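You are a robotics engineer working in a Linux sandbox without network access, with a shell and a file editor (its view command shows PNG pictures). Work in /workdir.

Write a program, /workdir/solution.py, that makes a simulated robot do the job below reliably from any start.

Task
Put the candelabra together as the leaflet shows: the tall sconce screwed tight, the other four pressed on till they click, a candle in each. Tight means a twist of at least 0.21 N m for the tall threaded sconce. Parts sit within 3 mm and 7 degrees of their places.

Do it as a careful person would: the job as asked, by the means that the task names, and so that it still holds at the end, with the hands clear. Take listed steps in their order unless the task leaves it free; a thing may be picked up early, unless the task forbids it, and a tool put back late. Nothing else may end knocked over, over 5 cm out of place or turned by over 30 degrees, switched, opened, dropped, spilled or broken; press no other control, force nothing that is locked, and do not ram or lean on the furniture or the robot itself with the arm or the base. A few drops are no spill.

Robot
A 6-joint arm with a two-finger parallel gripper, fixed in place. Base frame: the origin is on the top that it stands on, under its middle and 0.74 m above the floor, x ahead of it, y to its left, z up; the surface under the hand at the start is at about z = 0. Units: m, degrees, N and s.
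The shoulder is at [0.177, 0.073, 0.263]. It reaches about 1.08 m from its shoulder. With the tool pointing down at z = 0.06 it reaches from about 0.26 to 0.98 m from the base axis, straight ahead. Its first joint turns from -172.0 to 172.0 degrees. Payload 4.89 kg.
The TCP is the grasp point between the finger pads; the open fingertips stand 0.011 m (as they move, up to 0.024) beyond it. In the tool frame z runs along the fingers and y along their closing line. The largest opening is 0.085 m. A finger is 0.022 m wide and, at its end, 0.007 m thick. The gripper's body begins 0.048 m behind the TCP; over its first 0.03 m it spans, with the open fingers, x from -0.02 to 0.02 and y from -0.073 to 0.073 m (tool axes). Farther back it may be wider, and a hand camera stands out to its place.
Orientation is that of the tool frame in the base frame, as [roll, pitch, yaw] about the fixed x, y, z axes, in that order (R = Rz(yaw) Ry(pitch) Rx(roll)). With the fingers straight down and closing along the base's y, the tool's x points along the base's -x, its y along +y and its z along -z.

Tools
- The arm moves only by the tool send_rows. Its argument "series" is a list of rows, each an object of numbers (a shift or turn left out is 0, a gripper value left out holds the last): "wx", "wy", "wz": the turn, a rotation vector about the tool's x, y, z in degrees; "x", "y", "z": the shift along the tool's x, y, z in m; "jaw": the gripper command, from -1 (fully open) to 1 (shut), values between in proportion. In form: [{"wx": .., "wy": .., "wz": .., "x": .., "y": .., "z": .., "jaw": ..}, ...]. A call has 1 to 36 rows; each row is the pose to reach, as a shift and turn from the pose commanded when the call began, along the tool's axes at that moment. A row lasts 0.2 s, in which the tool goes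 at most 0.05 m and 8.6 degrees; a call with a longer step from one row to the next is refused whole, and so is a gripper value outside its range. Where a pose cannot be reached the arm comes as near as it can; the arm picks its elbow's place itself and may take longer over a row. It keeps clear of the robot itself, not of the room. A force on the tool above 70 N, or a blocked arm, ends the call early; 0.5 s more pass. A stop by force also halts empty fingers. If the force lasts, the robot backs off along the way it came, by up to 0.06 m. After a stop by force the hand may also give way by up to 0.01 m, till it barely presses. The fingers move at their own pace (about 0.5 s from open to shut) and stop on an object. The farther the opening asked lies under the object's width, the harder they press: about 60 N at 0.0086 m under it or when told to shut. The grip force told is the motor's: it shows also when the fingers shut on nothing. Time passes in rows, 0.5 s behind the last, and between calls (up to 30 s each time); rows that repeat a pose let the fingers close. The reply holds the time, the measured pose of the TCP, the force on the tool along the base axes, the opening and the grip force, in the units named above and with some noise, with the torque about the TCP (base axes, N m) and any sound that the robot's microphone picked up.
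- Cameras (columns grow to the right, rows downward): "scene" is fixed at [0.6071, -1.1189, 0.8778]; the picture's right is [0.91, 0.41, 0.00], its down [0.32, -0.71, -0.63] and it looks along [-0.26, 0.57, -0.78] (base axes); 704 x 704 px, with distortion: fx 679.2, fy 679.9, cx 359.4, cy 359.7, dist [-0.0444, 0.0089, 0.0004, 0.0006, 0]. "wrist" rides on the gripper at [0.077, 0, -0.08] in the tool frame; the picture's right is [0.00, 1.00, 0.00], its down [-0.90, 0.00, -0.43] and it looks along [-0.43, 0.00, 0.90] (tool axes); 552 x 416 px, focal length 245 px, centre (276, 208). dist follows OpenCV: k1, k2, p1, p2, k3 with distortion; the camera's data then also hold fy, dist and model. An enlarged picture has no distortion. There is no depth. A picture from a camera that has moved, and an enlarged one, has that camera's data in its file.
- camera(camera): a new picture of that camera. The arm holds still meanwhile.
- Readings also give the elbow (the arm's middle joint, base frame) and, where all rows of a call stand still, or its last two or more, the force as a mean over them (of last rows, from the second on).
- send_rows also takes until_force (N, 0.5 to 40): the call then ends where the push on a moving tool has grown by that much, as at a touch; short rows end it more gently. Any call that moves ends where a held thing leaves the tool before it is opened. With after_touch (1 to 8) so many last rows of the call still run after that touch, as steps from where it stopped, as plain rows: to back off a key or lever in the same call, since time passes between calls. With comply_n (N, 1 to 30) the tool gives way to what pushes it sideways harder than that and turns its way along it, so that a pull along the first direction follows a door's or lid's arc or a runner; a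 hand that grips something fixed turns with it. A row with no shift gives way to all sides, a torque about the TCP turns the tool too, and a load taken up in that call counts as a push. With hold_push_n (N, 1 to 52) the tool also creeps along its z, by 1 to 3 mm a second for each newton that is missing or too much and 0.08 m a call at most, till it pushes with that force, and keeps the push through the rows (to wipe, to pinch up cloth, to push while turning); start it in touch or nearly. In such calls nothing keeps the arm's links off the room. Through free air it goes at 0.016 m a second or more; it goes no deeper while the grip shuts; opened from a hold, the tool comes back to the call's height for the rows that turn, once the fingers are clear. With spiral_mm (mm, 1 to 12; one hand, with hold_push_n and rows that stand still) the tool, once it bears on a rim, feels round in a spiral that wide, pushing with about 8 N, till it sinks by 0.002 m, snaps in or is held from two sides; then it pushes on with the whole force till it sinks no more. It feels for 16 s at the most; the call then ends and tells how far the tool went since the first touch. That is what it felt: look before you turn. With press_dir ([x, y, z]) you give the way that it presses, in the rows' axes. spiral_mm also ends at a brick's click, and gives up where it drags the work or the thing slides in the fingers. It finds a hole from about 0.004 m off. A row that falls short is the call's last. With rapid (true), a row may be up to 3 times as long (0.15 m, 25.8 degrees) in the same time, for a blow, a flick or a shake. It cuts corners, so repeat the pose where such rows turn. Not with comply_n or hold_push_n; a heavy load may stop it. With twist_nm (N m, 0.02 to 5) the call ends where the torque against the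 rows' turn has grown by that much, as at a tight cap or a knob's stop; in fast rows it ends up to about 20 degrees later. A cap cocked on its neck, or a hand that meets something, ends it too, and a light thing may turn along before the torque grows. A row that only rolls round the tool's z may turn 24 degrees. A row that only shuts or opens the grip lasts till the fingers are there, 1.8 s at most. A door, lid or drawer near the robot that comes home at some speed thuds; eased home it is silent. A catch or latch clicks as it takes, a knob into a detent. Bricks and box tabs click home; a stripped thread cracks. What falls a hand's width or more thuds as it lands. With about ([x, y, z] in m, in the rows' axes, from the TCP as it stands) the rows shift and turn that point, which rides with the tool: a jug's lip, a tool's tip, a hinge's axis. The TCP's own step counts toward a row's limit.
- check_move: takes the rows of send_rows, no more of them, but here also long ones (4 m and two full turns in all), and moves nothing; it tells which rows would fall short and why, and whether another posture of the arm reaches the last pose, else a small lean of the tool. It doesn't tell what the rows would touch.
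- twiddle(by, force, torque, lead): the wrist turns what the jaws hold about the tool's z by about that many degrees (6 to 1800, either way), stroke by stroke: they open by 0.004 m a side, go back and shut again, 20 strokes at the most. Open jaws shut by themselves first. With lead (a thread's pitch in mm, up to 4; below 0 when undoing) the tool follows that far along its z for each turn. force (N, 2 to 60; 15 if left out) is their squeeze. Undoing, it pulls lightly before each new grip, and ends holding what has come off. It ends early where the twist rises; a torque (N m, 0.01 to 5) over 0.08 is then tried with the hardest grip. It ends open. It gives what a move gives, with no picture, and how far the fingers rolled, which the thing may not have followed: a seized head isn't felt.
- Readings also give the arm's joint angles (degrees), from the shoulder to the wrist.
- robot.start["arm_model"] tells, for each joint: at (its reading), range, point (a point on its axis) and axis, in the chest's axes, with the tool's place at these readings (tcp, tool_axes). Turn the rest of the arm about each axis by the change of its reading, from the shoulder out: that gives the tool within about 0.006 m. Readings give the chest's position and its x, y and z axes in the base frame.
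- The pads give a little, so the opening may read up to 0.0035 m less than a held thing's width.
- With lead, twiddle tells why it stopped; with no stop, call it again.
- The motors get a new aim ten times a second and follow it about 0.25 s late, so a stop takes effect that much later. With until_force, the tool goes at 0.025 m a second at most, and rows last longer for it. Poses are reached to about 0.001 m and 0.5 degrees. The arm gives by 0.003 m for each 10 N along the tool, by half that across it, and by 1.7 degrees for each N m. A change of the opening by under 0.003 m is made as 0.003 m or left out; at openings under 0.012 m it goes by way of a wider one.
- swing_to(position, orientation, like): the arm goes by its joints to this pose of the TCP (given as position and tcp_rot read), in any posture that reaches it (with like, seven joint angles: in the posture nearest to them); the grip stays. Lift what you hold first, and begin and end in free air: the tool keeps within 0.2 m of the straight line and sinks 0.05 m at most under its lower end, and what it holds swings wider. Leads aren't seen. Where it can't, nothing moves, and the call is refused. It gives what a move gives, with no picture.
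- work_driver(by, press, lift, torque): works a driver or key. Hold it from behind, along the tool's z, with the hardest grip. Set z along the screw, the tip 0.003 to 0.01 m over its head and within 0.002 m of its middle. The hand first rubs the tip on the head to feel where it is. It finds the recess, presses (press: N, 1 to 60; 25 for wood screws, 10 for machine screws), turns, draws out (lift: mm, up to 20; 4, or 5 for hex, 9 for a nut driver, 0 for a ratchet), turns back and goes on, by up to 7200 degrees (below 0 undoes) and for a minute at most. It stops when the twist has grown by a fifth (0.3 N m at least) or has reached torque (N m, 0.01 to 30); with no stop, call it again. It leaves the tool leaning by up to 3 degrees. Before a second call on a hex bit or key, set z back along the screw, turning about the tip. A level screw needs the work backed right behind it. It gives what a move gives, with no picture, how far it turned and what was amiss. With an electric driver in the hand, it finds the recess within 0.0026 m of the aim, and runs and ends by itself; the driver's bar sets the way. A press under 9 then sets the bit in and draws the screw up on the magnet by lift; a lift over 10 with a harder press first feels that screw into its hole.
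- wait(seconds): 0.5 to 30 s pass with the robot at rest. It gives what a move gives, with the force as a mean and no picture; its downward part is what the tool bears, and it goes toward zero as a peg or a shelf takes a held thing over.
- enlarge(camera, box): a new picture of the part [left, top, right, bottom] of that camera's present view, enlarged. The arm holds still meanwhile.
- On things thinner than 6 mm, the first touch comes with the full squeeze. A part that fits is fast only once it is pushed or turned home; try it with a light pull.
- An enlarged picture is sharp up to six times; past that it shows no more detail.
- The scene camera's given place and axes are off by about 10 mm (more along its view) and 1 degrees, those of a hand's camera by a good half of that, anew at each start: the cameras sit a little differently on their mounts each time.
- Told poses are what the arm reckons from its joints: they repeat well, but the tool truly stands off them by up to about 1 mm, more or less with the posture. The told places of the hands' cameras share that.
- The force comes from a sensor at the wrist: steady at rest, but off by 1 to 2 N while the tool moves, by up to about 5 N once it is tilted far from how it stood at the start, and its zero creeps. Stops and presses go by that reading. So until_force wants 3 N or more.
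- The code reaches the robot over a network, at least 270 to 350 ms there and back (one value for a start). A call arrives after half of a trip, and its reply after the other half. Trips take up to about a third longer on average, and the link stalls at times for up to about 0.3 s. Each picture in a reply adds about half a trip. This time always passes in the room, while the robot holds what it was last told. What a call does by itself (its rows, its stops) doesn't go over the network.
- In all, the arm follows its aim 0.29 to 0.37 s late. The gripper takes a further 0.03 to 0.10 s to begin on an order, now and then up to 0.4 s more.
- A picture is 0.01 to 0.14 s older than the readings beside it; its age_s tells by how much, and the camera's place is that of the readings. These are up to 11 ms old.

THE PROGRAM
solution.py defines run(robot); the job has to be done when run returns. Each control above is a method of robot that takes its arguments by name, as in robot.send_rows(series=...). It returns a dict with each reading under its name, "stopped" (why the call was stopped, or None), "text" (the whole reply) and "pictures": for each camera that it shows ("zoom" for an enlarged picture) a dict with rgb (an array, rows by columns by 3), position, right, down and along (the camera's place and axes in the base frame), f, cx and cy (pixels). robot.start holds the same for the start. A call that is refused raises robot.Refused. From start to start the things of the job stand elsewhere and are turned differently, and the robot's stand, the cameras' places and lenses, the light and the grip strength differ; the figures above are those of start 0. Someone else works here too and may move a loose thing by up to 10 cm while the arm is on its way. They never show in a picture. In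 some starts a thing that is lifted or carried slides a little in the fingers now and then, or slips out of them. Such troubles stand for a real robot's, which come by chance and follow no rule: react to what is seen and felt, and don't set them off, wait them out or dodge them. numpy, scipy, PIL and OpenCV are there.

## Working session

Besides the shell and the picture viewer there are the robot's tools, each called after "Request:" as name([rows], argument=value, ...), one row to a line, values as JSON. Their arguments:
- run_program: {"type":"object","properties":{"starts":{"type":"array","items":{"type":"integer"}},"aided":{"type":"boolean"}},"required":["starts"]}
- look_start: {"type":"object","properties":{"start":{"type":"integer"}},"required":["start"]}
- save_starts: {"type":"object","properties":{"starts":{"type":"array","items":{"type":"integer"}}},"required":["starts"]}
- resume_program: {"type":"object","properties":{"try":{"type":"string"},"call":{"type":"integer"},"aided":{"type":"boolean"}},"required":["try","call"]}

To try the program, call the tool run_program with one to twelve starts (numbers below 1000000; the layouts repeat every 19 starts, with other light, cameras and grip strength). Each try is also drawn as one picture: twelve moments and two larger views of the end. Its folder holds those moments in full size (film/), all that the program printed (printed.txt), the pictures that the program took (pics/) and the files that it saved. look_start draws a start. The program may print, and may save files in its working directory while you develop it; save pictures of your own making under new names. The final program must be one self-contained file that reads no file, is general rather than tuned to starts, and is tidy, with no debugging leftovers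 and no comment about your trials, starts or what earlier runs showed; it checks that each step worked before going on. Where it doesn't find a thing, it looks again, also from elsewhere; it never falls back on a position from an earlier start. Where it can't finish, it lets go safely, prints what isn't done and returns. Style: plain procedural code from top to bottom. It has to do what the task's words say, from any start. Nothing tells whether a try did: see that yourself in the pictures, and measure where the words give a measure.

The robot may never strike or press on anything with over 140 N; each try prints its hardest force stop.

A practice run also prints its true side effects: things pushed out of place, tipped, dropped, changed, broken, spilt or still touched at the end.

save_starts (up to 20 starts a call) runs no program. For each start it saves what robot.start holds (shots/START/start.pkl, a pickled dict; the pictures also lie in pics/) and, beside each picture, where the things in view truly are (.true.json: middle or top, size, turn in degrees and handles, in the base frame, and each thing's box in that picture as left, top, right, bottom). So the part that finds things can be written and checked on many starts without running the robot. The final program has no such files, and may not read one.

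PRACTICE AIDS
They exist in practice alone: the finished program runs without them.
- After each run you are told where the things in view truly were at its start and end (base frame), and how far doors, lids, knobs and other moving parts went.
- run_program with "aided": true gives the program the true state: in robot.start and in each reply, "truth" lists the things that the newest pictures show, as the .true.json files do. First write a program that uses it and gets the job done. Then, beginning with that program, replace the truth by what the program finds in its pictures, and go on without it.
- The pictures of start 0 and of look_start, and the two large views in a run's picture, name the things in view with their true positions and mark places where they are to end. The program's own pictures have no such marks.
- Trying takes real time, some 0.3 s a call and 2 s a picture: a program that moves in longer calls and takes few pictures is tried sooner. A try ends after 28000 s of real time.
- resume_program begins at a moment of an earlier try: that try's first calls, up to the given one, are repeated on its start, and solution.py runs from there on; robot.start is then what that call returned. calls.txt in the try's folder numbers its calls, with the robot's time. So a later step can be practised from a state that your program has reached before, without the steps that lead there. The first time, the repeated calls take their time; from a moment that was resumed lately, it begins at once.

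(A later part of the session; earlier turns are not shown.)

Request:
run_program(starts=[44,46,48,49,52,55,51,41,31,53], aided=true)

```text
start 44: the program ran to its end; ended at 1287 s after 500 calls; force stops 0; side effects: none; picture: runs/041_start44/film.png
truly, at the start (base frame, m): iron candelabra foot middle [0.376, -0.522, 0.069], turned -71.0 degrees; long cross arm middle [0.215, -0.77, 0.018], turned 90.0 degrees; short red candle middle [0.38, -0.335, 0.068], turned 90.0 degrees; short red candle middle [0.38, -0.275, 0.068], turned 90.0 degrees; short cross arm middle [0.22, -0.315, 0.018], turned 90.0 degrees; short red candle middle [0.38, -0.215, 0.068], turned 90.0 degrees; short red candle middle [0.315, -0.305, 0.068], turned 90.0 degrees; oak spacer bead middle [0.3, -0.75, 0.025], turned 90.0 degrees; short red candle middle [0.315, -0.245, 0.068], turned 90.0 degrees; drip sconce middle [0.32, -0.88, 0.026], turned -129.0 degrees; drip sconce middle [0.488, -0.883, 0.017], turned 38.0 degrees; drip sconce middle [0.38, -0.795, 0.026], turned 90.0 degrees; drip sconce middle [0.431, -0.667, 0.017], turned 151.0 degrees; tall threaded sconce middle [0.231, -0.182, 0.024], turned 83.0 degrees; blue felt board middle [0.295, -0.55, 0.018], turned 90.0 degrees; candelabra leaflet middle [0.037, -0.507, 0.133], turned 95.0 degrees
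truly, at the end (base frame, m): iron candelabra foot middle [0.5, -0.499, 0.06], turned -75.0 degrees; long cross arm middle [0.5, -0.499, 0.064], turned 15.0 degrees; short red candle middle [0.394, -0.527, 0.133], turned 89.0 degrees; short red candle middle [0.607, -0.472, 0.133], turned 104.0 degrees; short cross arm middle [0.501, -0.499, 0.106], turned 104.0 degrees; short red candle middle [0.519, -0.573, 0.175], turned 89.0 degrees; short red candle middle [0.482, -0.425, 0.175], turned 105.0 degrees; oak spacer bead middle [0.501, -0.499, 0.082], turned 114.0 degrees; short red candle middle [0.5, -0.499, 0.184], turned 92.0 degrees; drip sconce middle [0.394, -0.527, 0.083], turned -112.0 degrees; drip sconce middle [0.607, -0.472, 0.083], turned -76.0 degrees; drip sconce middle [0.482, -0.425, 0.125], turned 105.0 degrees; drip sconce middle [0.519, -0.573, 0.125], turned 153.0 degrees; tall threaded sconce middle [0.5, -0.499, 0.129], turned 135.0 degrees; blue felt board middle [0.295, -0.55, 0.018], turned 90.0 degrees
The candelabra is put together.
time 1287 calls 500 cpu 65 None

start 46: the program ran to its end; ended at 1194 s after 453 calls; force stops 0; side effects: none; picture: runs/041_start46/film.png
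truly, at the start (base frame, m): iron candelabra foot middle [0.313, -0.535, 0.069], turned 7.0 degrees; long cross arm middle [0.191, -0.782, 0.018], turned -102.0 degrees; short red candle middle [0.38, -0.335, 0.068], turned 90.0 degrees; short red candle middle [0.38, -0.275, 0.068], turned 90.0 degrees; short cross arm middle [0.22, -0.315, 0.018], turned 90.0 degrees; short red candle middle [0.38, -0.215, 0.068], turned 90.0 degrees; short red candle middle [0.315, -0.305, 0.068], turned 90.0 degrees; oak spacer bead middle [0.312, -0.693, 0.025], turned -58.0 degrees; short red candle middle [0.315, -0.245, 0.068], turned 90.0 degrees; drip sconce middle [0.31, -0.872, 0.026], turned 114.0 degrees; drip sconce middle [0.311, -0.794, 0.026], turned -142.0 degrees; drip sconce middle [0.562, -0.805, 0.017], turned -48.0 degrees; drip sconce middle [0.389, -0.678, 0.026], turned 90.0 degrees; tall threaded sconce middle [0.411, -0.378, 0.024], turned 172.0 degrees; candelabra leaflet middle [0.02, -0.603, 0.133], turned 91.0 degrees; blue felt board middle [0.295, -0.55, 0.018], turned 90.0 degrees
truly, at the end (base frame, m): iron candelabra foot middle [0.313, -0.535, 0.069], turned 7.0 degrees; long cross arm middle [0.314, -0.535, 0.073], turned -173.0 degrees; short red candle middle [0.423, -0.522, 0.142], turned 82.0 degrees; short red candle middle [0.305, -0.46, 0.184], turned 67.0 degrees; short cross arm middle [0.313, -0.536, 0.115], turned 97.0 degrees; short red candle middle [0.313, -0.536, 0.193], turned 59.0 degrees; short red candle middle [0.204, -0.549, 0.142], turned 66.0 degrees; oak spacer bead middle [0.314, -0.535, 0.091], turned -53.0 degrees; short red candle middle [0.322, -0.611, 0.184], turned 81.0 degrees; drip sconce middle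 [0.204, -0.548, 0.092], turned 113.0 degrees; drip sconce middle [0.305, -0.46, 0.134], turned -143.0 degrees; drip sconce middle [0.423, -0.522, 0.092], turned -51.0 degrees; drip sconce middle [0.322, -0.611, 0.134], turned 82.0 degrees; tall threaded sconce middle [0.313, -0.535, 0.138], turned 74.0 degrees; blue felt board middle [0.295, -0.55, 0.018], turned 90.0 degrees; candelabra leaflet middle [0.02, -0.603, 0.133], turned 91.0 degrees
Trying again: the long arm slipped out of the fingers.
The candelabra is put together.
time 1194 calls 453 cpu 55 None

start 48: the program ran to its end; ended at 1138 s after 430 calls; force stops 0; side effects: none; picture: runs/041_start48/film.png
truly, at the start (base frame, m): iron candelabra foot middle [0.336, -0.53, 0.069], turned 108.0 degrees; long cross arm middle [0.215, -0.77, 0.018], turned 90.0 degrees; short red candle middle [0.38, -0.335, 0.068], turned 90.0 degrees; short red candle middle [0.38, -0.275, 0.068], turned 90.0 degrees; short cross arm middle [0.22, -0.315, 0.018], turned 90.0 degrees; short red candle middle [0.38, -0.215, 0.068], turned 90.0 degrees; short red candle middle [0.315, -0.305, 0.068], turned 90.0 degrees; oak spacer bead middle [0.317, -0.695, 0.025], turned -161.0 degrees; short red candle middle [0.315, -0.245, 0.068], turned 90.0 degrees; drip sconce middle [0.308, -0.812, 0.026], turned 9.0 degrees; drip sconce middle [0.502, -0.898, 0.017], turned -120.0 degrees; drip sconce middle [0.433, -0.826, 0.017], turned 177.0 degrees; drip sconce middle [0.414, -0.708, 0.026], turned 67.0 degrees; tall threaded sconce middle [0.372, -0.391, 0.024], turned -121.0 degrees; blue felt board middle [0.295, -0.55, 0.018], turned 90.0 degrees
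truly, at the end (base frame, m): iron candelabra foot middle [0.336, -0.53, 0.069], turned 107.0 degrees; long cross arm middle [0.336, -0.53, 0.073], turned 17.0 degrees; short red candle middle [0.442, -0.498, 0.142], turned 93.0 degrees; short red candle middle [0.313, -0.457, 0.184], turned 77.0 degrees; short cross arm middle [0.336, -0.53, 0.115], turned 107.0 degrees; short red candle middle [0.336, -0.531, 0.193], turned 63.0 degrees; short red candle middle [0.231, -0.563, 0.142], turned 77.0 degrees; oak spacer bead middle [0.335, -0.53, 0.091], turned -154.0 degrees; short red candle middle [0.358, -0.603, 0.184], turned 77.0 degrees; drip sconce middle [0.313, -0.458, 0.134], turned 24.0 degrees; drip sconce middle [0.441, -0.498, 0.092], turned -41.0 degrees; drip sconce middle [0.231, -0.563, 0.092], turned 166.0 degrees; drip sconce middle [0.358, -0.603, 0.134], turned 65.0 degrees; tall threaded sconce middle [0.336, -0.53, 0.138], turned 123.0 degrees; blue felt board middle [0.295, -0.55, 0.018], turned 90.0 degrees; candelabra leaflet middle [0.016, -0.542, 0.133], turned 91.0 degrees
The candelabra is put together.
time 1138 calls 430 cpu 56 None

start 49: the program ran to its end; ended at 1397 s after 526 calls; force stops 0; side effects: none; picture: runs/041_start49/film.png
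truly, at the start (base frame, m): iron candelabra foot middle [0.301, -0.537, 0.069], turned 0.0 degrees; long cross arm middle [0.104, -0.851, 0.018], turned -113.0 degrees; short red candle middle [0.28, -0.335, 0.068], turned 90.0 degrees; short red candle middle [0.28, -0.275, 0.068], turned 90.0 degrees; short cross arm middle [0.12, -0.315, 0.018], turned 90.0 degrees; short red candle middle [0.28, -0.215, 0.068], turned 90.0 degrees; short red candle middle [0.215, -0.305, 0.068], turned 90.0 degrees; oak spacer bead middle [0.2, -0.75, 0.025], turned 90.0 degrees; short red candle middle [0.215, -0.245, 0.068], turned 90.0 degrees; drip sconce middle [0.205, -0.835, 0.026], turned 90.0 degrees; drip sconce middle [0.301, -0.868, 0.026], turned 126.0 degrees; drip sconce middle [0.345, -0.78, 0.017], turned 129.0 degrees; drip sconce middle [0.196, -0.691, 0.026], turned 89.0 degrees; tall threaded sconce middle [0.18, -0.635, 0.024], turned -41.0 degrees; blue felt board middle [0.195, -0.55, 0.018], turned 90.0 degrees
truly, at the end (base frame, m): iron candelabra foot middle [0.4, -0.539, 0.06], turned 0.0 degrees; long cross arm middle [0.4, -0.539, 0.064], turned 0.0 degrees; short red candle middle [0.29, -0.539, 0.133], turned 90.0 degrees; short red candle middle [0.51, -0.54, 0.133], turned 104.0 degrees; short cross arm middle [0.4, -0.539, 0.106], turned 89.0 degrees; short red candle middle [0.399, -0.616, 0.175], turned 90.0 degrees; short red candle middle [0.401, -0.464, 0.175], turned 104.0 degrees; oak spacer bead middle [0.4, -0.539, 0.082], turned 111.0 degrees; short red candle middle [0.4, -0.539, 0.184], turned 158.0 degrees; drip sconce middle [0.29, -0.539, 0.083], turned 105.0 degrees; drip sconce middle [0.51, -0.54, 0.083], turned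 150.0 degrees; drip sconce middle [0.399, -0.615, 0.125], turned 121.0 degrees; drip sconce middle [0.401, -0.463, 0.125], turned 105.0 degrees; tall threaded sconce middle [0.4, -0.539, 0.129], turned 172.0 degrees; blue felt board middle [0.195, -0.55, 0.018], turned 90.0 degrees
Trying again: the tall sconce slipped out of the fingers.
Trying again: the fingers did not close on the drip sconce as they should.
The candelabra is put together.
time 1396 calls 526 cpu 82 None

start 52: the program ran to its end; ended at 1169 s after 462 calls; force stops 0; side effects: none; picture: runs/041_start52/film.png
truly, at the start (base frame, m): iron candelabra foot middle [0.342, -0.573, 0.069], turned 153.0 degrees; long cross arm middle [0.196, -0.81, 0.018], turned 86.0 degrees; short red candle middle [0.38, -0.335, 0.068], turned 90.0 degrees; short red candle middle [0.38, -0.275, 0.068], turned 90.0 degrees; short cross arm middle [0.22, -0.315, 0.018], turned 90.0 degrees; short red candle middle [0.38, -0.215, 0.068], turned 90.0 degrees; short red candle middle [0.315, -0.305, 0.068], turned 90.0 degrees; oak spacer bead middle [0.3, -0.75, 0.025], turned 90.0 degrees; short red candle middle [0.315, -0.245, 0.068], turned 90.0 degrees; drip sconce middle [0.308, -0.867, 0.026], turned 118.0 degrees; drip sconce middle [0.489, -0.864, 0.017], turned -173.0 degrees; drip sconce middle [0.506, -0.776, 0.017], turned -106.0 degrees; drip sconce middle [0.361, -0.737, 0.026], turned -178.0 degrees; tall threaded sconce middle [0.39, -0.421, 0.024], turned -31.0 degrees; blue felt board middle [0.295, -0.55, 0.018], turned 90.0 degrees
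truly, at the end (base frame, m): iron candelabra foot middle [0.32, -0.56, 0.069], turned -165.0 degrees; long cross arm middle [0.32, -0.56, 0.073], turned 15.0 degrees; short red candle middle [0.426, -0.532, 0.142], turned 90.0 degrees; short red candle middle [0.3, -0.487, 0.184], turned 75.0 degrees; short cross arm middle [0.32, -0.56, 0.115], turned 105.0 degrees; short red candle middle [0.32, -0.56, 0.193], turned 61.0 degrees; short red candle middle [0.214, -0.587, 0.142], turned 75.0 degrees; oak spacer bead middle [0.319, -0.56, 0.091], turned 99.0 degrees; short red candle middle [0.339, -0.634, 0.184], turned 74.0 degrees; drip sconce middle [0.213, -0.588, 0.092], turned 118.0 degrees; drip sconce middle [0.426, -0.532, 0.092], turned -35.0 degrees; drip sconce middle [0.3, -0.487, 0.134], turned -125.0 degrees; drip sconce middle [0.339, -0.634, 0.134], turned -178.0 degrees; tall threaded sconce middle [0.32, -0.56, 0.138], turned -98.0 degrees; blue felt board middle [0.295, -0.55, 0.018], turned 90.0 degrees; candelabra leaflet middle [0.017, -0.489, 0.133], turned 88.0 degrees
The candelabra is put together.
time 1168 calls 462 cpu 61 None

start 55: the program ran to its end; ended at 1260 s after 463 calls; force stops 0; side effects: none; picture: runs/041_start55/film.png
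truly, at the start (base frame, m): iron candelabra foot middle [0.328, -0.506, 0.069], turned 102.0 degrees; long cross arm middle [0.165, -0.77, 0.018], turned 90.0 degrees; short red candle middle [0.33, -0.335, 0.068], turned 90.0 degrees; short red candle middle [0.33, -0.275, 0.068], turned 90.0 degrees; short cross arm middle [0.17, -0.315, 0.018], turned 90.0 degrees; short red candle middle [0.33, -0.215, 0.068], turned 90.0 degrees; short red candle middle [0.265, -0.305, 0.068], turned 90.0 degrees; oak spacer bead middle [0.356, -0.693, 0.025], turned 41.0 degrees; short red candle middle [0.265, -0.245, 0.068], turned 90.0 degrees; drip sconce middle [0.252, -0.881, 0.026], turned 164.0 degrees; drip sconce middle [0.358, -0.88, 0.026], turned -103.0 degrees; drip sconce middle [0.278, -0.793, 0.026], turned -68.0 degrees; drip sconce middle [0.273, -0.687, 0.026], turned -157.0 degrees; tall threaded sconce middle [0.216, -0.236, 0.024], turned -27.0 degrees
truly, at the end (base frame, m): iron candelabra foot middle [0.459, -0.5, 0.06], turned 90.0 degrees; long cross arm middle [0.459, -0.5, 0.064], turned -180.0 degrees; short red candle middle [0.349, -0.5, 0.133], turned 91.0 degrees; short red candle middle [0.569, -0.499, 0.133], turned 105.0 degrees; short cross arm middle [0.459, -0.499, 0.106], turned 90.0 degrees; short red candle middle [0.46, -0.575, 0.175], turned 91.0 degrees; short red candle middle [0.458, -0.423, 0.175], turned 106.0 degrees; oak spacer bead middle [0.459, -0.499, 0.082], turned 59.0 degrees; short red candle middle [0.459, -0.5, 0.184], turned 93.0 degrees; drip sconce middle [0.349, -0.501, 0.083], turned -178.0 degrees; drip sconce middle [0.569, -0.499, 0.083], turned -134.0 degrees; drip sconce middle [0.459, -0.423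, 0.125], turned -32.0 degrees; drip sconce middle [0.46, -0.575, 0.125], turned -146.0 degrees; tall threaded sconce middle [0.459, -0.5, 0.129], turned -58.0 degrees; blue felt board middle [0.245, -0.55, 0.018], turned 90.0 degrees
The candelabra is put together.
time 1260 calls 463 cpu 60 None

start 51: the program ran to its end; ended at 1681 s after 603 calls; force stops 0; side effects: none; picture: runs/041_start51/film.png
truly, at the start (base frame, m): iron candelabra foot middle [0.365, -0.402, 0.069], turned 151.0 degrees; long cross arm middle [0.162, -0.71, 0.018], turned 80.0 degrees; short red candle middle [0.33, -0.235, 0.068], turned 90.0 degrees; short red candle middle [0.33, -0.175, 0.068], turned 90.0 degrees; short cross arm middle [0.17, -0.215, 0.018], turned 90.0 degrees; short red candle middle [0.33, -0.115, 0.068], turned 90.0 degrees; short red candle middle [0.265, -0.205, 0.068], turned 90.0 degrees; oak spacer bead middle [0.25, -0.65, 0.025], turned 90.0 degrees; short red candle middle [0.265, -0.145, 0.068], turned 90.0 degrees; drip sconce middle [0.252, -0.777, 0.026], turned -39.0 degrees; drip sconce middle [0.35, -0.79, 0.026], turned 41.0 degrees; drip sconce middle [0.396, -0.686, 0.017], turned 48.0 degrees; drip sconce middle [0.338, -0.568, 0.026], turned -70.0 degrees; tall threaded sconce middle [0.213, -0.165, 0.024], turned -55.0 degrees; blue felt board middle [0.245, -0.45, 0.018], turned 90.0 degrees; candelabra leaflet middle [-0.005, -0.434, 0.133], turned 87.0 degrees
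truly, at the end (base frame, m): iron candelabra foot middle [0.46, -0.399, 0.06], turned -165.0 degrees; long cross arm middle [0.46, -0.399, 0.064], turned -165.0 degrees; short red candle middle [0.353, -0.428, 0.133], turned 75.0 degrees; short red candle middle [0.48, -0.473, 0.175], turned 80.0 degrees; short cross arm middle [0.46, -0.399, 0.106], turned 105.0 degrees; short red candle middle [0.46, -0.399, 0.184], turned 78.0 degrees; short red candle middle [0.566, -0.37, 0.133], turned 107.0 degrees; oak spacer bead middle [0.46, -0.399, 0.082], turned 135.0 degrees; short red candle middle [0.44, -0.326, 0.175], turned 93.0 degrees; drip sconce middle [0.354, -0.428, 0.083], turned -30.0 degrees; drip sconce middle [0.566, -0.371, 0.083], turned 62.0 degrees; drip sconce middle [0.44, -0.326, 0.125], turned 66.0 degrees; drip sconce middle [0.48, -0.473, 0.125], turned -48.0 degrees; tall threaded sconce middle [0.46, -0.399, 0.129], turned -168.0 degrees; blue felt board middle [0.245, -0.45, 0.018], turned 90.0 degrees
Trying again: the bead is not where it was.
Trying again: the drip sconce slipped out of the fingers.
The candelabra is put together.
time 1681 calls 603 cpu 146 None

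start 41: the program ran to its end; ended at 1197 s after 462 calls; force stops 0; side effects: none; picture: runs/041_start41/film.png
truly, at the start (base frame, m): iron candelabra foot middle [0.422, -0.492, 0.065], turned -15.0 degrees; long cross arm middle [0.151, -0.809, 0.018], turned 91.0 degrees; short red candle middle [0.325, -0.349, 0.068], turned 90.0 degrees; short red candle middle [0.325, -0.289, 0.068], turned 90.0 degrees; short cross arm middle [0.165, -0.329, 0.018], turned 90.0 degrees; short red candle middle [0.325, -0.229, 0.068], turned 90.0 degrees; short red candle middle [0.26, -0.319, 0.068], turned 90.0 degrees; oak spacer bead middle [0.269, -0.579, 0.025], turned -109.0 degrees; short red candle middle [0.26, -0.259, 0.068], turned 90.0 degrees; drip sconce middle [0.252, -0.849, 0.026], turned 90.0 degrees; drip sconce middle [0.327, -0.889, 0.026], turned 90.0 degrees; drip sconce middle [0.461, -0.776, 0.017], turned 149.0 degrees; drip sconce middle [0.336, -0.687, 0.026], turned 14.0 degrees; tall threaded sconce middle [0.424, -0.372, 0.015], turned 168.0 degrees; candelabra leaflet middle [-0.029, -0.508, 0.133], turned 92.0 degrees; blue felt board middle [0.241, -0.564, 0.018], turned 90.0 degrees
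truly, at the end (base frame, m): iron candelabra foot middle [0.459, -0.54, 0.06], turned -15.0 degrees; long cross arm middle [0.459, -0.54, 0.064], turned 165.0 degrees; short red candle middle [0.353, -0.512, 0.133], turned 88.0 degrees; short red candle middle [0.565, -0.57, 0.133], turned 106.0 degrees; short cross arm middle [0.459, -0.541, 0.106], turned 75.0 degrees; short red candle middle [0.44, -0.614, 0.175], turned 90.0 degrees; short red candle middle [0.478, -0.467, 0.175], turned 104.0 degrees; oak spacer bead middle [0.459, -0.54, 0.082], turned -90.0 degrees; short red candle middle [0.459, -0.54, 0.184], turned 100.0 degrees; drip sconce middle [0.565, -0.569, 0.083], turned 119.0 degrees; drip sconce middle [0.353, -0.512, 0.083], turned 80.0 degrees; drip sconce middle [0.479, -0.467, 0.125], turned 165.0 degrees; drip sconce middle [0.44, -0.614, 0.125], turned 42.0 degrees; tall threaded sconce middle [0.459, -0.54, 0.129], turned 83.0 degrees; blue felt board middle [0.241, -0.564, 0.018], turned 90.0 degrees
Trying again: the drip sconce slipped out of the fingers.
The candelabra is put together.
time 1196 calls 462 cpu 57 None

start 31: the program ran to its end; ended at 1304 s after 512 calls; force stops 0; side effects: none; picture: runs/041_start31/film.png
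truly, at the start (base frame, m): iron candelabra foot middle [0.32, -0.55, 0.069], turned 90.0 degrees; long cross arm middle [0.177, -0.805, 0.018], turned 89.0 degrees; short red candle middle [0.38, -0.335, 0.068], turned 90.0 degrees; short red candle middle [0.38, -0.275, 0.068], turned 90.0 degrees; short cross arm middle [0.166, -0.279, 0.017], turned -7.0 degrees; short red candle middle [0.38, -0.215, 0.068], turned 90.0 degrees; short red candle middle [0.315, -0.305, 0.068], turned 90.0 degrees; oak spacer bead middle [0.33, -0.746, 0.025], turned -155.0 degrees; short red candle middle [0.315, -0.245, 0.068], turned 90.0 degrees; drip sconce middle [0.329, -0.871, 0.026], turned 88.0 degrees; drip sconce middle [0.496, -0.891, 0.017], turned -78.0 degrees; drip sconce middle [0.412, -0.784, 0.026], turned 61.0 degrees; drip sconce middle [0.4, -0.667, 0.026], turned 7.0 degrees; tall threaded sconce middle [0.353, -0.408, 0.024], turned 96.0 degrees; blue felt board middle [0.295, -0.55, 0.018], turned 90.0 degrees
truly, at the end (base frame, m): iron candelabra foot middle [0.32, -0.55, 0.069], turned 90.0 degrees; long cross arm middle [0.32, -0.551, 0.073], turned 0.0 degrees; short red candle middle [0.21, -0.551, 0.142], turned 62.0 degrees; short red candle middle [0.32, -0.475, 0.184], turned 75.0 degrees; short cross arm middle [0.32, -0.551, 0.115], turned 90.0 degrees; short red candle middle [0.32, -0.55, 0.193], turned 66.0 degrees; short red candle middle [0.431, -0.55, 0.142], turned 90.0 degrees; oak spacer bead middle [0.321, -0.55, 0.091], turned -163.0 degrees; short red candle middle [0.32, -0.626, 0.184], turned 76.0 degrees; drip sconce middle [0.43, -0.55, 0.092], turned 91.0 degrees; drip sconce middle [0.21, -0.552, 0.092], turned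 91.0 degrees; drip sconce middle [0.32, -0.475, 0.134], turned 61.0 degrees; drip sconce middle [0.321, -0.627, 0.134], turned -5.0 degrees; tall threaded sconce middle [0.32, -0.55, 0.138], turned 93.0 degrees; blue felt board middle [0.295, -0.55, 0.018], turned 90.0 degrees; candelabra leaflet middle [0.025, -0.581, 0.133], turned 90.0 degrees
Trying again: the drip sconce slipped out of the fingers.
Trying again: the drip sconce slipped out of the fingers.
The candelabra is put together.
time 1304 calls 512 cpu 66 None

start 53: the program ran to its end; ended at 1269 s after 476 calls; force stops 0; side effects: none; picture: runs/041_start53/film.png
truly, at the start (base frame, m): iron candelabra foot middle [0.621, 0.176, 0.069], turned -140.0 degrees; long cross arm middle [0.35, 0.076, 0.018], turned -137.0 degrees; short red candle middle [0.81, 0.273, 0.068], turned 45.0 degrees; short red candle middle [0.852, 0.315, 0.068], turned 45.0 degrees; short cross arm middle [0.71, 0.4, 0.018], turned 45.0 degrees; short red candle middle [0.894, 0.357, 0.068], turned 45.0 degrees; short red candle middle [0.785, 0.34, 0.068], turned 45.0 degrees; oak spacer bead middle [0.621, -0.055, 0.016], turned 118.0 degrees; short red candle middle [0.827, 0.382, 0.068], turned 45.0 degrees; drip sconce middle [0.449, -0.143, 0.026], turned -125.0 degrees; drip sconce middle [0.358, -0.066, 0.026], turned -138.0 degrees; drip sconce middle [0.506, -0.084, 0.026], turned -87.0 degrees; drip sconce middle [0.527, 0.079, 0.026], turned -33.0 degrees; tall threaded sconce middle [0.78, 0.396, 0.024], turned 23.0 degrees; blue felt board middle [0.597, 0.181, 0.018], turned 45.0 degrees
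truly, at the end (base frame, m): iron candelabra foot middle [0.779, 0.06, 0.06], turned -105.0 degrees; long cross arm middle [0.779, 0.06, 0.065], turned 165.0 degrees; short red candle middle [0.673, 0.087, 0.133], turned 30.0 degrees; short red candle middle [0.886, 0.032, 0.133], turned 30.0 degrees; short cross arm middle [0.779, 0.06, 0.106], turned 75.0 degrees; short red candle middle [0.799, 0.133, 0.175], turned 105.0 degrees; short red candle middle [0.76, -0.013, 0.175], turned 15.0 degrees; oak spacer bead middle [0.779, 0.06, 0.082], turned 136.0 degrees; short red candle middle [0.779, 0.06, 0.184], turned 20.0 degrees; drip sconce middle [0.886, 0.032, 0.083], turned -101.0 degrees; drip sconce middle [0.673, 0.088, 0.083], turned -101.0 degrees; drip sconce middle [0.76, -0.013, 0.125], turned -74.0 degrees; drip sconce middle [0.799, 0.133, 0.125], turned -29.0 degrees; tall threaded sconce middle [0.779, 0.06, 0.129], turned -56.0 degrees; blue felt board middle [0.597, 0.181, 0.018], turned 45.0 degrees
The candelabra is put together.
time 1269 calls 476 cpu 74 None
```

```bash
cd /workdir && cat tmp/sm.py | head -30; python3 tmp/sm.py 041_start49 041_start51 041_start31 041_start46 2>&1 | cut -c1-220 | head -90; grep -c '!!' runs/041*/trace.txt
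```

```text
"""compact summary of a run's notes: only the unusual ones"""
import sys,re
for run in sys.argv[1:]:
    print('==',run)
    prev=None
    for l in open(f'/workdir/runs/{run}/trace.txt'):
        l=l.rstrip()
        if l.startswith('##'): print(l[3:].split(', cpu')[0].replace('checkpoint','CP').replace('after call','@'),end=' | '); continue
        if l.startswith('#'):
            m=re.match(r'# (\d+) \[(\d+)\] (\d+)s (\w+) (.*?) at \[(.*?)\] tilt ([\d.]+) yaw (\S+) m([\d.]+) s([\d.]+) (.*)',l)
            tag,kind,tilt,match,rest=m[4],m[5],float(m[7]),float(m[9]),m[11]
            e=re.search(r'err \[(.*?)\] ttilt (\d+)',rest)
            bad=False
            if e and tag not in('rested',):
                err=[float(x) for x in e[1].split()]; bad=max(abs(err[0]),abs(err[1]))>1.9 or abs(err[2])>2.4 or abs(tilt-float(e[2]))>2.5
            if tag in('locate','second','grasp','foot') and match<0.56: bad=True
            if tag=='lower':
                v=[float(x) for x in re.search(r'\[(.*?)\]',rest)[1].split()]; bad=v[0]>1.5 or v[1]>(7 if kind.startswith('tall') else 3) or v[2]>1.5
            if tag=='seated':
                v=[float(x) for x in re.search(r'\[(.*?)\]',rest)[1].split()]; bad=v[0]>1.8 or abs(v[1])>1.5 or v[2]>2
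            if tag=='place' or tag=='locate' and (tilt>3 or kind==prev): bad=True
            if tag=='locate': prev=kind if kind not in ('candle','drip sconce') else None
            if bad: print('\n  ',l[2:190],end='')
        elif re.search(r'thud|crack|left the|blocked|above 70|clatter|knock',l): print('\n  !!',l[:230],end='')
    print()
== 041_start49

   2 [36] 94s place foot at [ 400. -540.   60.] tilt 0.0 yaw 0.0 m0.00 s0.00 False
   5 [64] 165s place foot at [ 399.7 -539.7   60.1] tilt 0.0 yaw -0.2 m0.00 s0.00 TrueCP 1 @ 64, 165 s | CP 2 @ 86, 222 s | 
   19 [109] 273s lower bead at [ 399.8 -539.9  105. ] tilt 0.2 yaw -120.3 m0.00 s0.00 [ 0.4 22.8  0.2]CP 3 @ 114, 284 s | 
   26 [137] 345s locate short arm at [ 459.9 -260.6    9. ] tilt 2.0 yaw -60.0 m0.82 s1.00 2 err [-0.1 -0.6 -0. ] ttilt 0 tyaw 120.0CP 4 @ 154, 387 s | 
   34 [158] 396s locate tall sconce at [ 181.9 -632.2   22.7] tilt 90.4 yaw 39.4 m0.87 s0.98 2 err [-0.1 -0.2 -0.3] ttilt 90 tyaw 47.0
  !!  171  428.2 send n5   -> p[ 152.3 -505.5   67.9] r[179.9 -60.3  75.2] f[0.7 1.4 2.6] t[-0.38, 0.14, -0.02] w0.0 g40  stopped in row 5: the held thing left the tool; the commanded pose is
   38 [192] 480s locate tall sconce at [ 202.1 -377.5   23.3] tilt 89.7 yaw 94.5 m0.86 s0.98 2 err [ 0.1 -0.5  0.3] ttilt 90 tyaw 75.0
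   41 [214] 560s locate tall sconce at [ 181.8 -499.6   23.1] tilt 90.1 yaw 175.8 m0.82 s0.98 2 err [-0.2 -0.6 -0.9] ttilt 90 tyaw 0.0
   44 [232] 607s locate tall sconce at [ 159.  -478.7   29.9] tilt 0.3 yaw 119.2 m0.80 s0.90 2 err [-0.   0.3 -0.1] ttilt 0 tyaw -86.0CP 5 @ 270, 814 s | CP 6 @ 317, 932 s | CP 7 @ 344, 994 s | CP 8 @ 373, 1064 s | CP 9 
== 041_start51

   2 [39] 117s place foot at [ 460. -400.   60.] tilt 0.0 yaw 15.0 m0.00 s0.00 False
   5 [67] 196s place foot at [ 460.  -398.9   60.2] tilt 0.0 yaw 14.9 m0.00 s0.00 TrueCP 1 @ 67, 196 s | CP 2 @ 87, 253 s | 
   16 [96] 271s second bead at [ 249.9 -649.6   25. ] tilt 0.0 yaw -112.7 m0.00 s1.00 [ 0.   0.1 -0. ] err [ 58.9 -16.6  -0. ] ttilt 0 tyaw 94.0
   18 [118] 326s locate bead at [ 190.8 -632.8   24.9] tilt 0.7 yaw 0.8 m0.80 s1.00 2 err [-0.2  0.2 -0.1] ttilt 0 tyaw 94.0CP 3 @ 135, 368 s | 
   29 [158] 426s locate short arm at [ 200.  -500.5   18.6] tilt 1.1 yaw -90.3 m0.79 s1.00 2 err [-0.  -0.5  0.6] ttilt 0 tyaw 90.0CP 4 @ 175, 468 s | 
   37 [179] 476s locate tall sconce at [ 215.5 -164.8   23.2] tilt 90.0 yaw 179.9 m0.87 s1.00 2 err [ 0.5  0.2 -0.8] ttilt 90 tyaw 7.0
   42 [200] 543s locate tall sconce at [ 215.5 -164.9   23. ] tilt 90.0 yaw -174.1 m0.87 s1.00 2 err [ 0.5  0.1 -1. ] ttilt 90 tyaw 7.0
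   47 [223] 618s locate tall sconce at [ 215.3 -164.5   23.6] tilt 89.7 yaw 12.2 m0.87 s1.00 2 err [ 0.3  0.5 -0.4] ttilt 90 tyaw 7.0
   52 [244] 691s locate tall sconce at [ 215.4 -164.7   24.1] tilt 89.8 yaw 14.2 m0.90 s1.00 2 err [0.4 0.3 0.1] ttilt 90 tyaw 7.0
   57 [264] 761s locate tall sconce at [ 215.3 -164.7   24.1] tilt 89.9 yaw 8.9 m0.89 s1.00 2 err [0.3 0.3 0.1] ttilt 90 tyaw 7.0
   60 [284] 824s locate tall sconce at [ 194.6 -619.7   23.5] tilt 90.1 yaw 2.8 m0.87 s1.00 2 err [-0.4  0.3 -0.5] ttilt 90 tyaw 0.0
   63 [299] 863s locate tall sconce at [ 179.8 -619.    30.3] tilt 0.2 yaw 119.4 m0.83 s1.00 2 err [-0.2 -0.   0.3] ttilt 0 tyaw -154.0CP 5 @ 339, 1069 s | CP 6 @ 364, 1129 s | CP 7 @ 393, 1197 s | CP 8 @ 419, 1263 s | 
  !!  432 1295.5 send n12   -> p[ 340.8 -559.4  170.9] r[-179.8   -0.2 -125.1] f[-0.3  0.  -0.7] t[-0.02, -0.08, -0.01] w0.0 g48 thud stopped in row 8: the held thing left the tool; the commanded pose isCP 9 @ 474, 1400 
== 041_start31

   2 [34] 85s place foot at [ 320.5 -549.7   69.2] tilt 0.0 yaw 0.4 m0.00 s0.00 TrueCP 1 @ 34, 85 s | 
   6 [57] 146s locate long arm at [ 559.9 -419.2    9.6] tilt 1.0 yaw -74.9 m0.80 s0.98 2 err [-0.1  0.8  0.6] ttilt 0 tyaw 105.0CP 2 @ 76, 191 s | CP 3 @ 99, 241 s | 
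   22 [103] 251s locate short arm at [ 166.8 -279.    18.2] tilt 5.6 yaw -6.8 m0.79 s1.00 2 err [ 0.8 -0.   1.2] ttilt 6 tyaw -7.0
   25 [122] 306s locate short arm at [ 519.8 -259.7    9. ] tilt 1.4 yaw -105.0 m0.84 s1.00 2 err [-0.2  0.3 -0. ] ttilt 0 tyaw 75.0CP 4 @ 141, 346 s | 
   33 [148] 360s locate tall sconce at [ 356.8 -406.3   23.4] tilt 89.2 yaw -24.9 m0.85 s1.00 2 err [0.8 0.7 0.4] ttilt 90 tyaw 30.0
   36 [165] 404s locate tall sconce at [ 518.2 -260.4   20.9] tilt 0.4 yaw 29.5 m0.78 s1.00 2 err [ 0.2  0.6 -0.1] ttilt 0 tyaw 29.0CP 5 @ 206, 603 s | CP 6 @ 231, 665 s | CP 7 @ 255, 722 s | CP 8 @ 281, 784 s | 
  !!  307  850.9 send n12   -> p[ 399.2 -513.8  237.7] r[-179.7   -0.3 -174.8] f[-0.5 -0.1  0.2] t[0.01, -0.07, 0.04] w0.0 g40 thud stopped in row 7: the held thing left the tool; the commanded pose is
  !!  335  915.9 send n17 {'until_force': 9}  -> p[ 462.5 -484.3   72.6] r[179.8   0.1  84.2] f[-0.2  0.1 -0.3] t[-0.02, -0.03, 0.01] w0.0 g43  stopped in row 8: the held thing left the tool; the commanded pose isCP 9 @ 
== 041_start46

   2 [34] 95s place foot at [ 313.4 -534.5   69.1] tilt 0.0 yaw 6.4 m0.00 s0.00 TrueCP 1 @ 34, 95 s | 
  !!   45  125.7 send n17 {'until_force': 9}  -> p[ 191.4 -781.3   68. ] r[-179.9   -0.1   77.2] f[-0.8 -0.5 -0.6] t[0.07, -0.12, -0.01] w0.0 g32  stopped in row 8: the held thing left the tool; the commanded pose is
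   7 [68] 192s place foot at [ 313.3 -534.4   69.2] tilt 0.0 yaw 6.6 m0.00 s0.00 True
   8 [75] 206s locate long arm at [ 192.2 -780.8   19.1] tilt 1.2 yaw -102.9 m0.73 s0.96 20 err [1.2 1.2 1.1] ttilt 0 tyaw -103.0CP 2 @ 92, 250 s | CP 3 @ 115, 302 s | CP 4 @ 139, 361 s | 
   32 [147] 386s locate tall sconce at [ 411.4 -373.9   23.1] tilt 90.9 yaw 135.4 m0.80 s1.00 2 err [0.4 0.1 0.1] ttilt 90 tyaw 83.0
   35 [165] 431s locate tall sconce at [ 519.7 -319.2   20.3] tilt 0.3 yaw -0.8 m0.75 s1.00 20 err [ 0.7  0.8 -0.7] ttilt 0 tyaw -15.0CP 5 @ 204, 633 s | CP 6 @ 229, 697 s | CP 7 @ 256, 762 s | CP 8 @ 282, 822 s | CP 9 @
runs/041_start31/trace.txt:0
runs/041_start41/trace.txt:0
runs/041_start44/trace.txt:0
runs/041_start46/trace.txt:0
runs/041_start48/trace.txt:0
runs/041_start49/trace.txt:0
runs/041_start51/trace.txt:0
runs/041_start52/trace.txt:0
runs/041_start53/trace.txt:0
runs/041_start55/trace.txt:0
```

```bash
cd /workdir && awk '/^ 27[0-9] |^ 28[0-9] |^ 29[0-9] |^ 30[0-9] |^# .*\[(27|28|29|30)[0-9]\]/' runs/041_start49/trace.txt | cut -c1-210; echo; awk '/^ 16[4-9] |^ 17[0-5] /' runs/041_start49/trace.txt | cut -c1-210
```

```text
# 52 [270] 814s foot foot at [ 399.6 -539.7   60.1] tilt 0.0 yaw -0.2 m0.83 s0.48 [ 2.4 -0.2  2.7] err [-0.4 -0.7  0.1] ttilt 0 tyaw 0.0
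 271  819.6 send n9   -> p[ 356.5 -786.7  115.2] r[179.8  -0.1 140. ] f[0.4 0.3 0.4] t[-0.02, 0.06, -0.01] w36.4 g0  
 273  825.1 send n20   -> p[ 333.  -782.9  115.1] r[179.9   0.   20.1] f[ 0.2 -0.4  0.4] t[0.08, 0.03, -0.02] w36.4 g0  
# 53 [274] 825s locate drip sconce at [ 344.5 -780.4   16.6] tilt 0.1 yaw 1.4 m0.85 s1.00 2 err [-0.5 -0.4 -0.4] ttilt 0 tyaw 129.0
# 54 [274] 825s rested drip sconce at [ 344.5 -780.4   16.5] tilt 0.0 yaw 1.7 m0.00 s0.00 0.1 err [-0.5 -0.4 -0.5] ttilt 0 tyaw 129.0
 275  829.1 send n1  jaw0.16 -> p[ 332.9 -782.9  115.2] r[179.9   0.   20.2] f[-0.1 -0.2  0.5] t[0.05, 0.0, -0.03] w36.4 g0  
 276  830.7 send n3   -> p[ 345.  -780.   115.1] r[179.8   0.   19.7] f[ 0.4 -0.3  0.7] t[0.04, 0.04, -0.02] w36.4 g0  
# 55 [277] 831s second drip sconce at [ 344.4 -780.4   16.5] tilt 0.0 yaw -160.5 m0.85 s1.00 [-0.1  0.  -0. ] err [-0.6 -0.4 -0.5] ttilt 0 tyaw 129.0
 278  835.8 send n17 {'until_force': 6}  -> p[ 344.9 -780.3   40. ] r[179.9   0.   19.7] f[-0.1 -0.2  0.7] t[0.04, -0.03, -0.01] w36.4 g0  
 279  837.1 send n1  jaw1.00 -> p[ 345.  -780.3   39.9] r[179.8   0.   19.7] f[ 0.  -0.1  0.8] t[0.01, 0.0, -0.01] w0.0 g40  
 280  838.4 send n1  jaw0.81 -> p[ 345.  -780.3   39.9] r[179.8   0.   19.7] f[-0.  -0.1  0.8] t[0.02, -0.01, 0.0] w8.0 g0  
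 281  842.8 send n17 {'until_force': 10}  -> p[ 345.1 -780.   115.1] r[179.8   0.   19.7] f[ 0.5  0.1 -0.3] t[0.0, 0.06, -0.02] w8.0 g0  
 282  847.1 send n16   -> p[ 637.2 -452.7  377.1] r[179.9  29.7  20.2] f[-0.2 -1.6 -1.2] t[0.19, 0.07, -0.11] w8.0 g0  
 284  851.1 send n11   -> p[ 389.7 -540.9  200.8] r[179.8   0.    0.2] f[ 0.5 -0.9  0.6] t[0.15, 0.06, -0.01] w8.0 g0  
 286  855.7 send n15   -> p[ 398.8 -541.   200.3] r[179.8   0.1  90.1] f[0.2 0.  0.4] t[0.01, 0.02, -0.02] w8.0 g0  
 287  859.7 send n15   -> p[ 406.  -540.4  200.3] r[-179.9    0.1 -179.8] f[0.  0.2 0.5] t[-0.02, 0.0, -0.02] w8.0 g0  
 289  864.2 send n14   -> p[ 399.8 -549.   200.2] r[-179.9    0.   100.2] f[0.5 0.  0.4] t[0.01, 0.06, -0.01] w8.0 g0  
 291  870.8 send n25   -> p[ 399.7 -533.2  200.3] r[-179.9    0.1  -99.8] f[-0.5 -0.2  0.2] t[0.05, -0.08, -0.03] w8.0 g0  
# 56 [292] 871s foot foot at [ 399.8 -539.7   60.2] tilt 0.0 yaw -0.2 m0.86 s0.48 [ 2.4 -0.2  2.7] err [-0.2 -0.7  0.2] ttilt 0 tyaw 0.0
 293  876.6 send n10   -> p[ 352.3 -736.2  403.5] r[179.9 -14.9 -99.7] f[ 0.5 -0.4 -0.3] t[0.05, 0.07, -0.04] w8.0 g0  
 295  880.6 send n10   -> p[ 428.7 -720.   115.6] r[-179.9   -0.1  -99.9] f[ 0.1 -0.1  0.5] t[0.01, 0.01, -0.01] w8.0 g0  
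 297  885.0 send n14   -> p[ 413.8 -733.7  116.2] r[-180.    15.1  179.9] f[0.3 0.2 1. ] t[-0.01, 0.07, -0.03] w8.0 g0  
# 57 [298] 885s locate drip sconce at [ 425.2 -735.4   15.9] tilt 0.3 yaw -0.3 m0.81 s1.00 2 err [ 0.2 -0.4 -1.1] ttilt 0 tyaw 128.0
# 58 [298] 885s rested drip sconce at [ 425.  -735.4   16.5] tilt 0.0 yaw -0.3 m0.00 s0.00 -0.6 err [-0.  -0.4 -0.5] ttilt 0 tyaw 128.0
 299  888.2 send n1  jaw0.16 -> p[ 413.8 -733.7  116.1] r[-180.    15.1  179.9] f[0.2 0.2 1.1] t[-0.02, 0.05, -0.04] w36.0 g0  
 300  891.8 send n13   -> p[ 425.1 -735.8  115.3] r[179.9   0.  111.2] f[ 0.  -0.2  0.2] t[0.03, -0.01, -0.02] w36.0 g0  
# 59 [301] 892s second drip sconce at [ 424.9 -735.6   16.5] tilt 0.0 yaw -68.9 m0.85 s1.00 [-0.1 -0.2 -0. ] err [-0.1 -0.6 -0.5] ttilt 0 tyaw 128.0
 302  896.7 send n17 {'until_force': 6}  -> p[ 425.7 -735.9   40.3] r[179.9   0.  111.2] f[0.  0.  0.8] t[0.02, -0.01, 0.0] w36.0 g0  
 303  898.3 send n1  jaw1.00 -> p[ 425.7 -735.8   40.4] r[179.9   0.  111.2] f[0.1 0.  1.1] t[0.0, -0.01, 0.0] w26.8 g50  
 304  902.7 send n17 {'until_force': 9}  -> p[ 425.4 -735.5  115.8] r[179.9   0.  111.2] f[ 0.  -0.2 -0.6] t[0.03, -0.01, -0.03] w26.8 g50  
 305  905.0 send n6   -> p[ 399.9 -616.3  216. ] r[-179.9    0.1  104.8] f[ 0.  -0.4 -1. ] t[0.07, 0.0, -0.02] w26.8 g50  
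# 60 [306] 905s second short arm at [ 399.3 -539.5  106.6] tilt 0.0 yaw -90.5 m0.89 s0.28 [-0.3  0.4 -0. ] err [-0.7  0.5  0.6] ttilt 0 tyaw 89.0
# 61 [307] 905s grasp drip sconce at [ 399.5 -616.1  192.4] tilt 0.2 yaw -75.2 m0.84 s0.84 0.84 0.84 [-0.2 -0.1  0.3] err [-0.5 -0.1  0.4] ttilt 0 tyaw 121.0
 308  908.0 send n3   -> p[ 399.  -616.   215.7] r[-179.9    0.1  104.8] f[ 0.1 -0.2 -0.2] t[0.04, 0.02, -0.01] w26.8 g50  
 309  911.4 send n12 {'until_force': 4}  -> p[ 399.1 -615.7  163.1] r[-179.9    0.   104.3] f[-0.1 -0.3  0.3] t[0.06, -0.01, 0.0] w26.8 g50  

 164  407.7 send n3   -> p[ 180.4 -569.1  101.8] r[-146.    25.9  153.4] f[ 0.3 -1.6 -0.6] t[0.1, 0.02, -0.01] w36.4 g0  
 165  409.3 send n3   -> p[ 180.  -567.9  101.8] r[-146.    25.9  153.4] f[ 0.2 -1.7 -1.1] t[0.07, -0.01, 0.0] w36.4 g0  
 166  413.6 send n17 {'until_force': 6}  -> p[ 186.6 -617.7   45.9] r[-146.1   25.9  153.4] f[ 0.1 -1.1 -0.9] t[0.04, -0.01, 0.02] w36.4 g0  
 167  415.0 send n1  jaw1.00 -> p[ 186.5 -617.6   46.2] r[-146.    25.9  153.4] f[-0.1 -1.6 -0.2] t[0.05, 0.02, 0.01] w28.0 g50  
 168  419.4 send n17 {'until_force': 9}  -> p[ 186.6 -618.1  121.2] r[-146.1   25.9  153.4] f[ 0.6 -1.6 -2.7] t[0.08, 0.03, -0.05] w28.0 g50  
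 169  421.4 send n4   -> p[ 186.8 -617.5  188.6] r[-146.1   25.9  153.4] f[-0.1 -1.3 -2.9] t[0.04, -0.03, 0.0] w28.0 g50  
 170  426.4 send n20   -> p[ 152.6 -505.4  188.3] r[-179.7  -59.7   74.9] f[0.2 1.5 0.7] t[-0.36, 0.09, -0.1] w28.0 g50  
 171  428.2 send n5   -> p[ 152.3 -505.5   67.9] r[179.9 -60.3  75.2] f[0.7 1.4 2.6] t[-0.38, 0.14, -0.02] w0.0 g40  stopped in row 5: the held thing left the tool; the commanded pose is 
 172  429.6 send n1  jaw0.81 -> p[ 152.3 -505.6   68.1] r[179.9 -60.1  75.2] f[0.5 1.5 2.9] t[-0.39, 0.11, -0.07] w8.0 g0  
 173  434.0 send n17 {'until_force': 10}  -> p[ 135.3 -568.2  105.9] r[179.9 -60.1  75.2] f[0.4 1.5 2.1] t[-0.32, 0.1, -0.08] w8.0 g0  
 174  440.1 send n25   -> p[ 206.7 -702.2  377.4] r[ 179.9   30.  -140.3] f[-0.3  0.8  1.8] t[-0.17, 0.06, -0.1] w8.0 g0  
```

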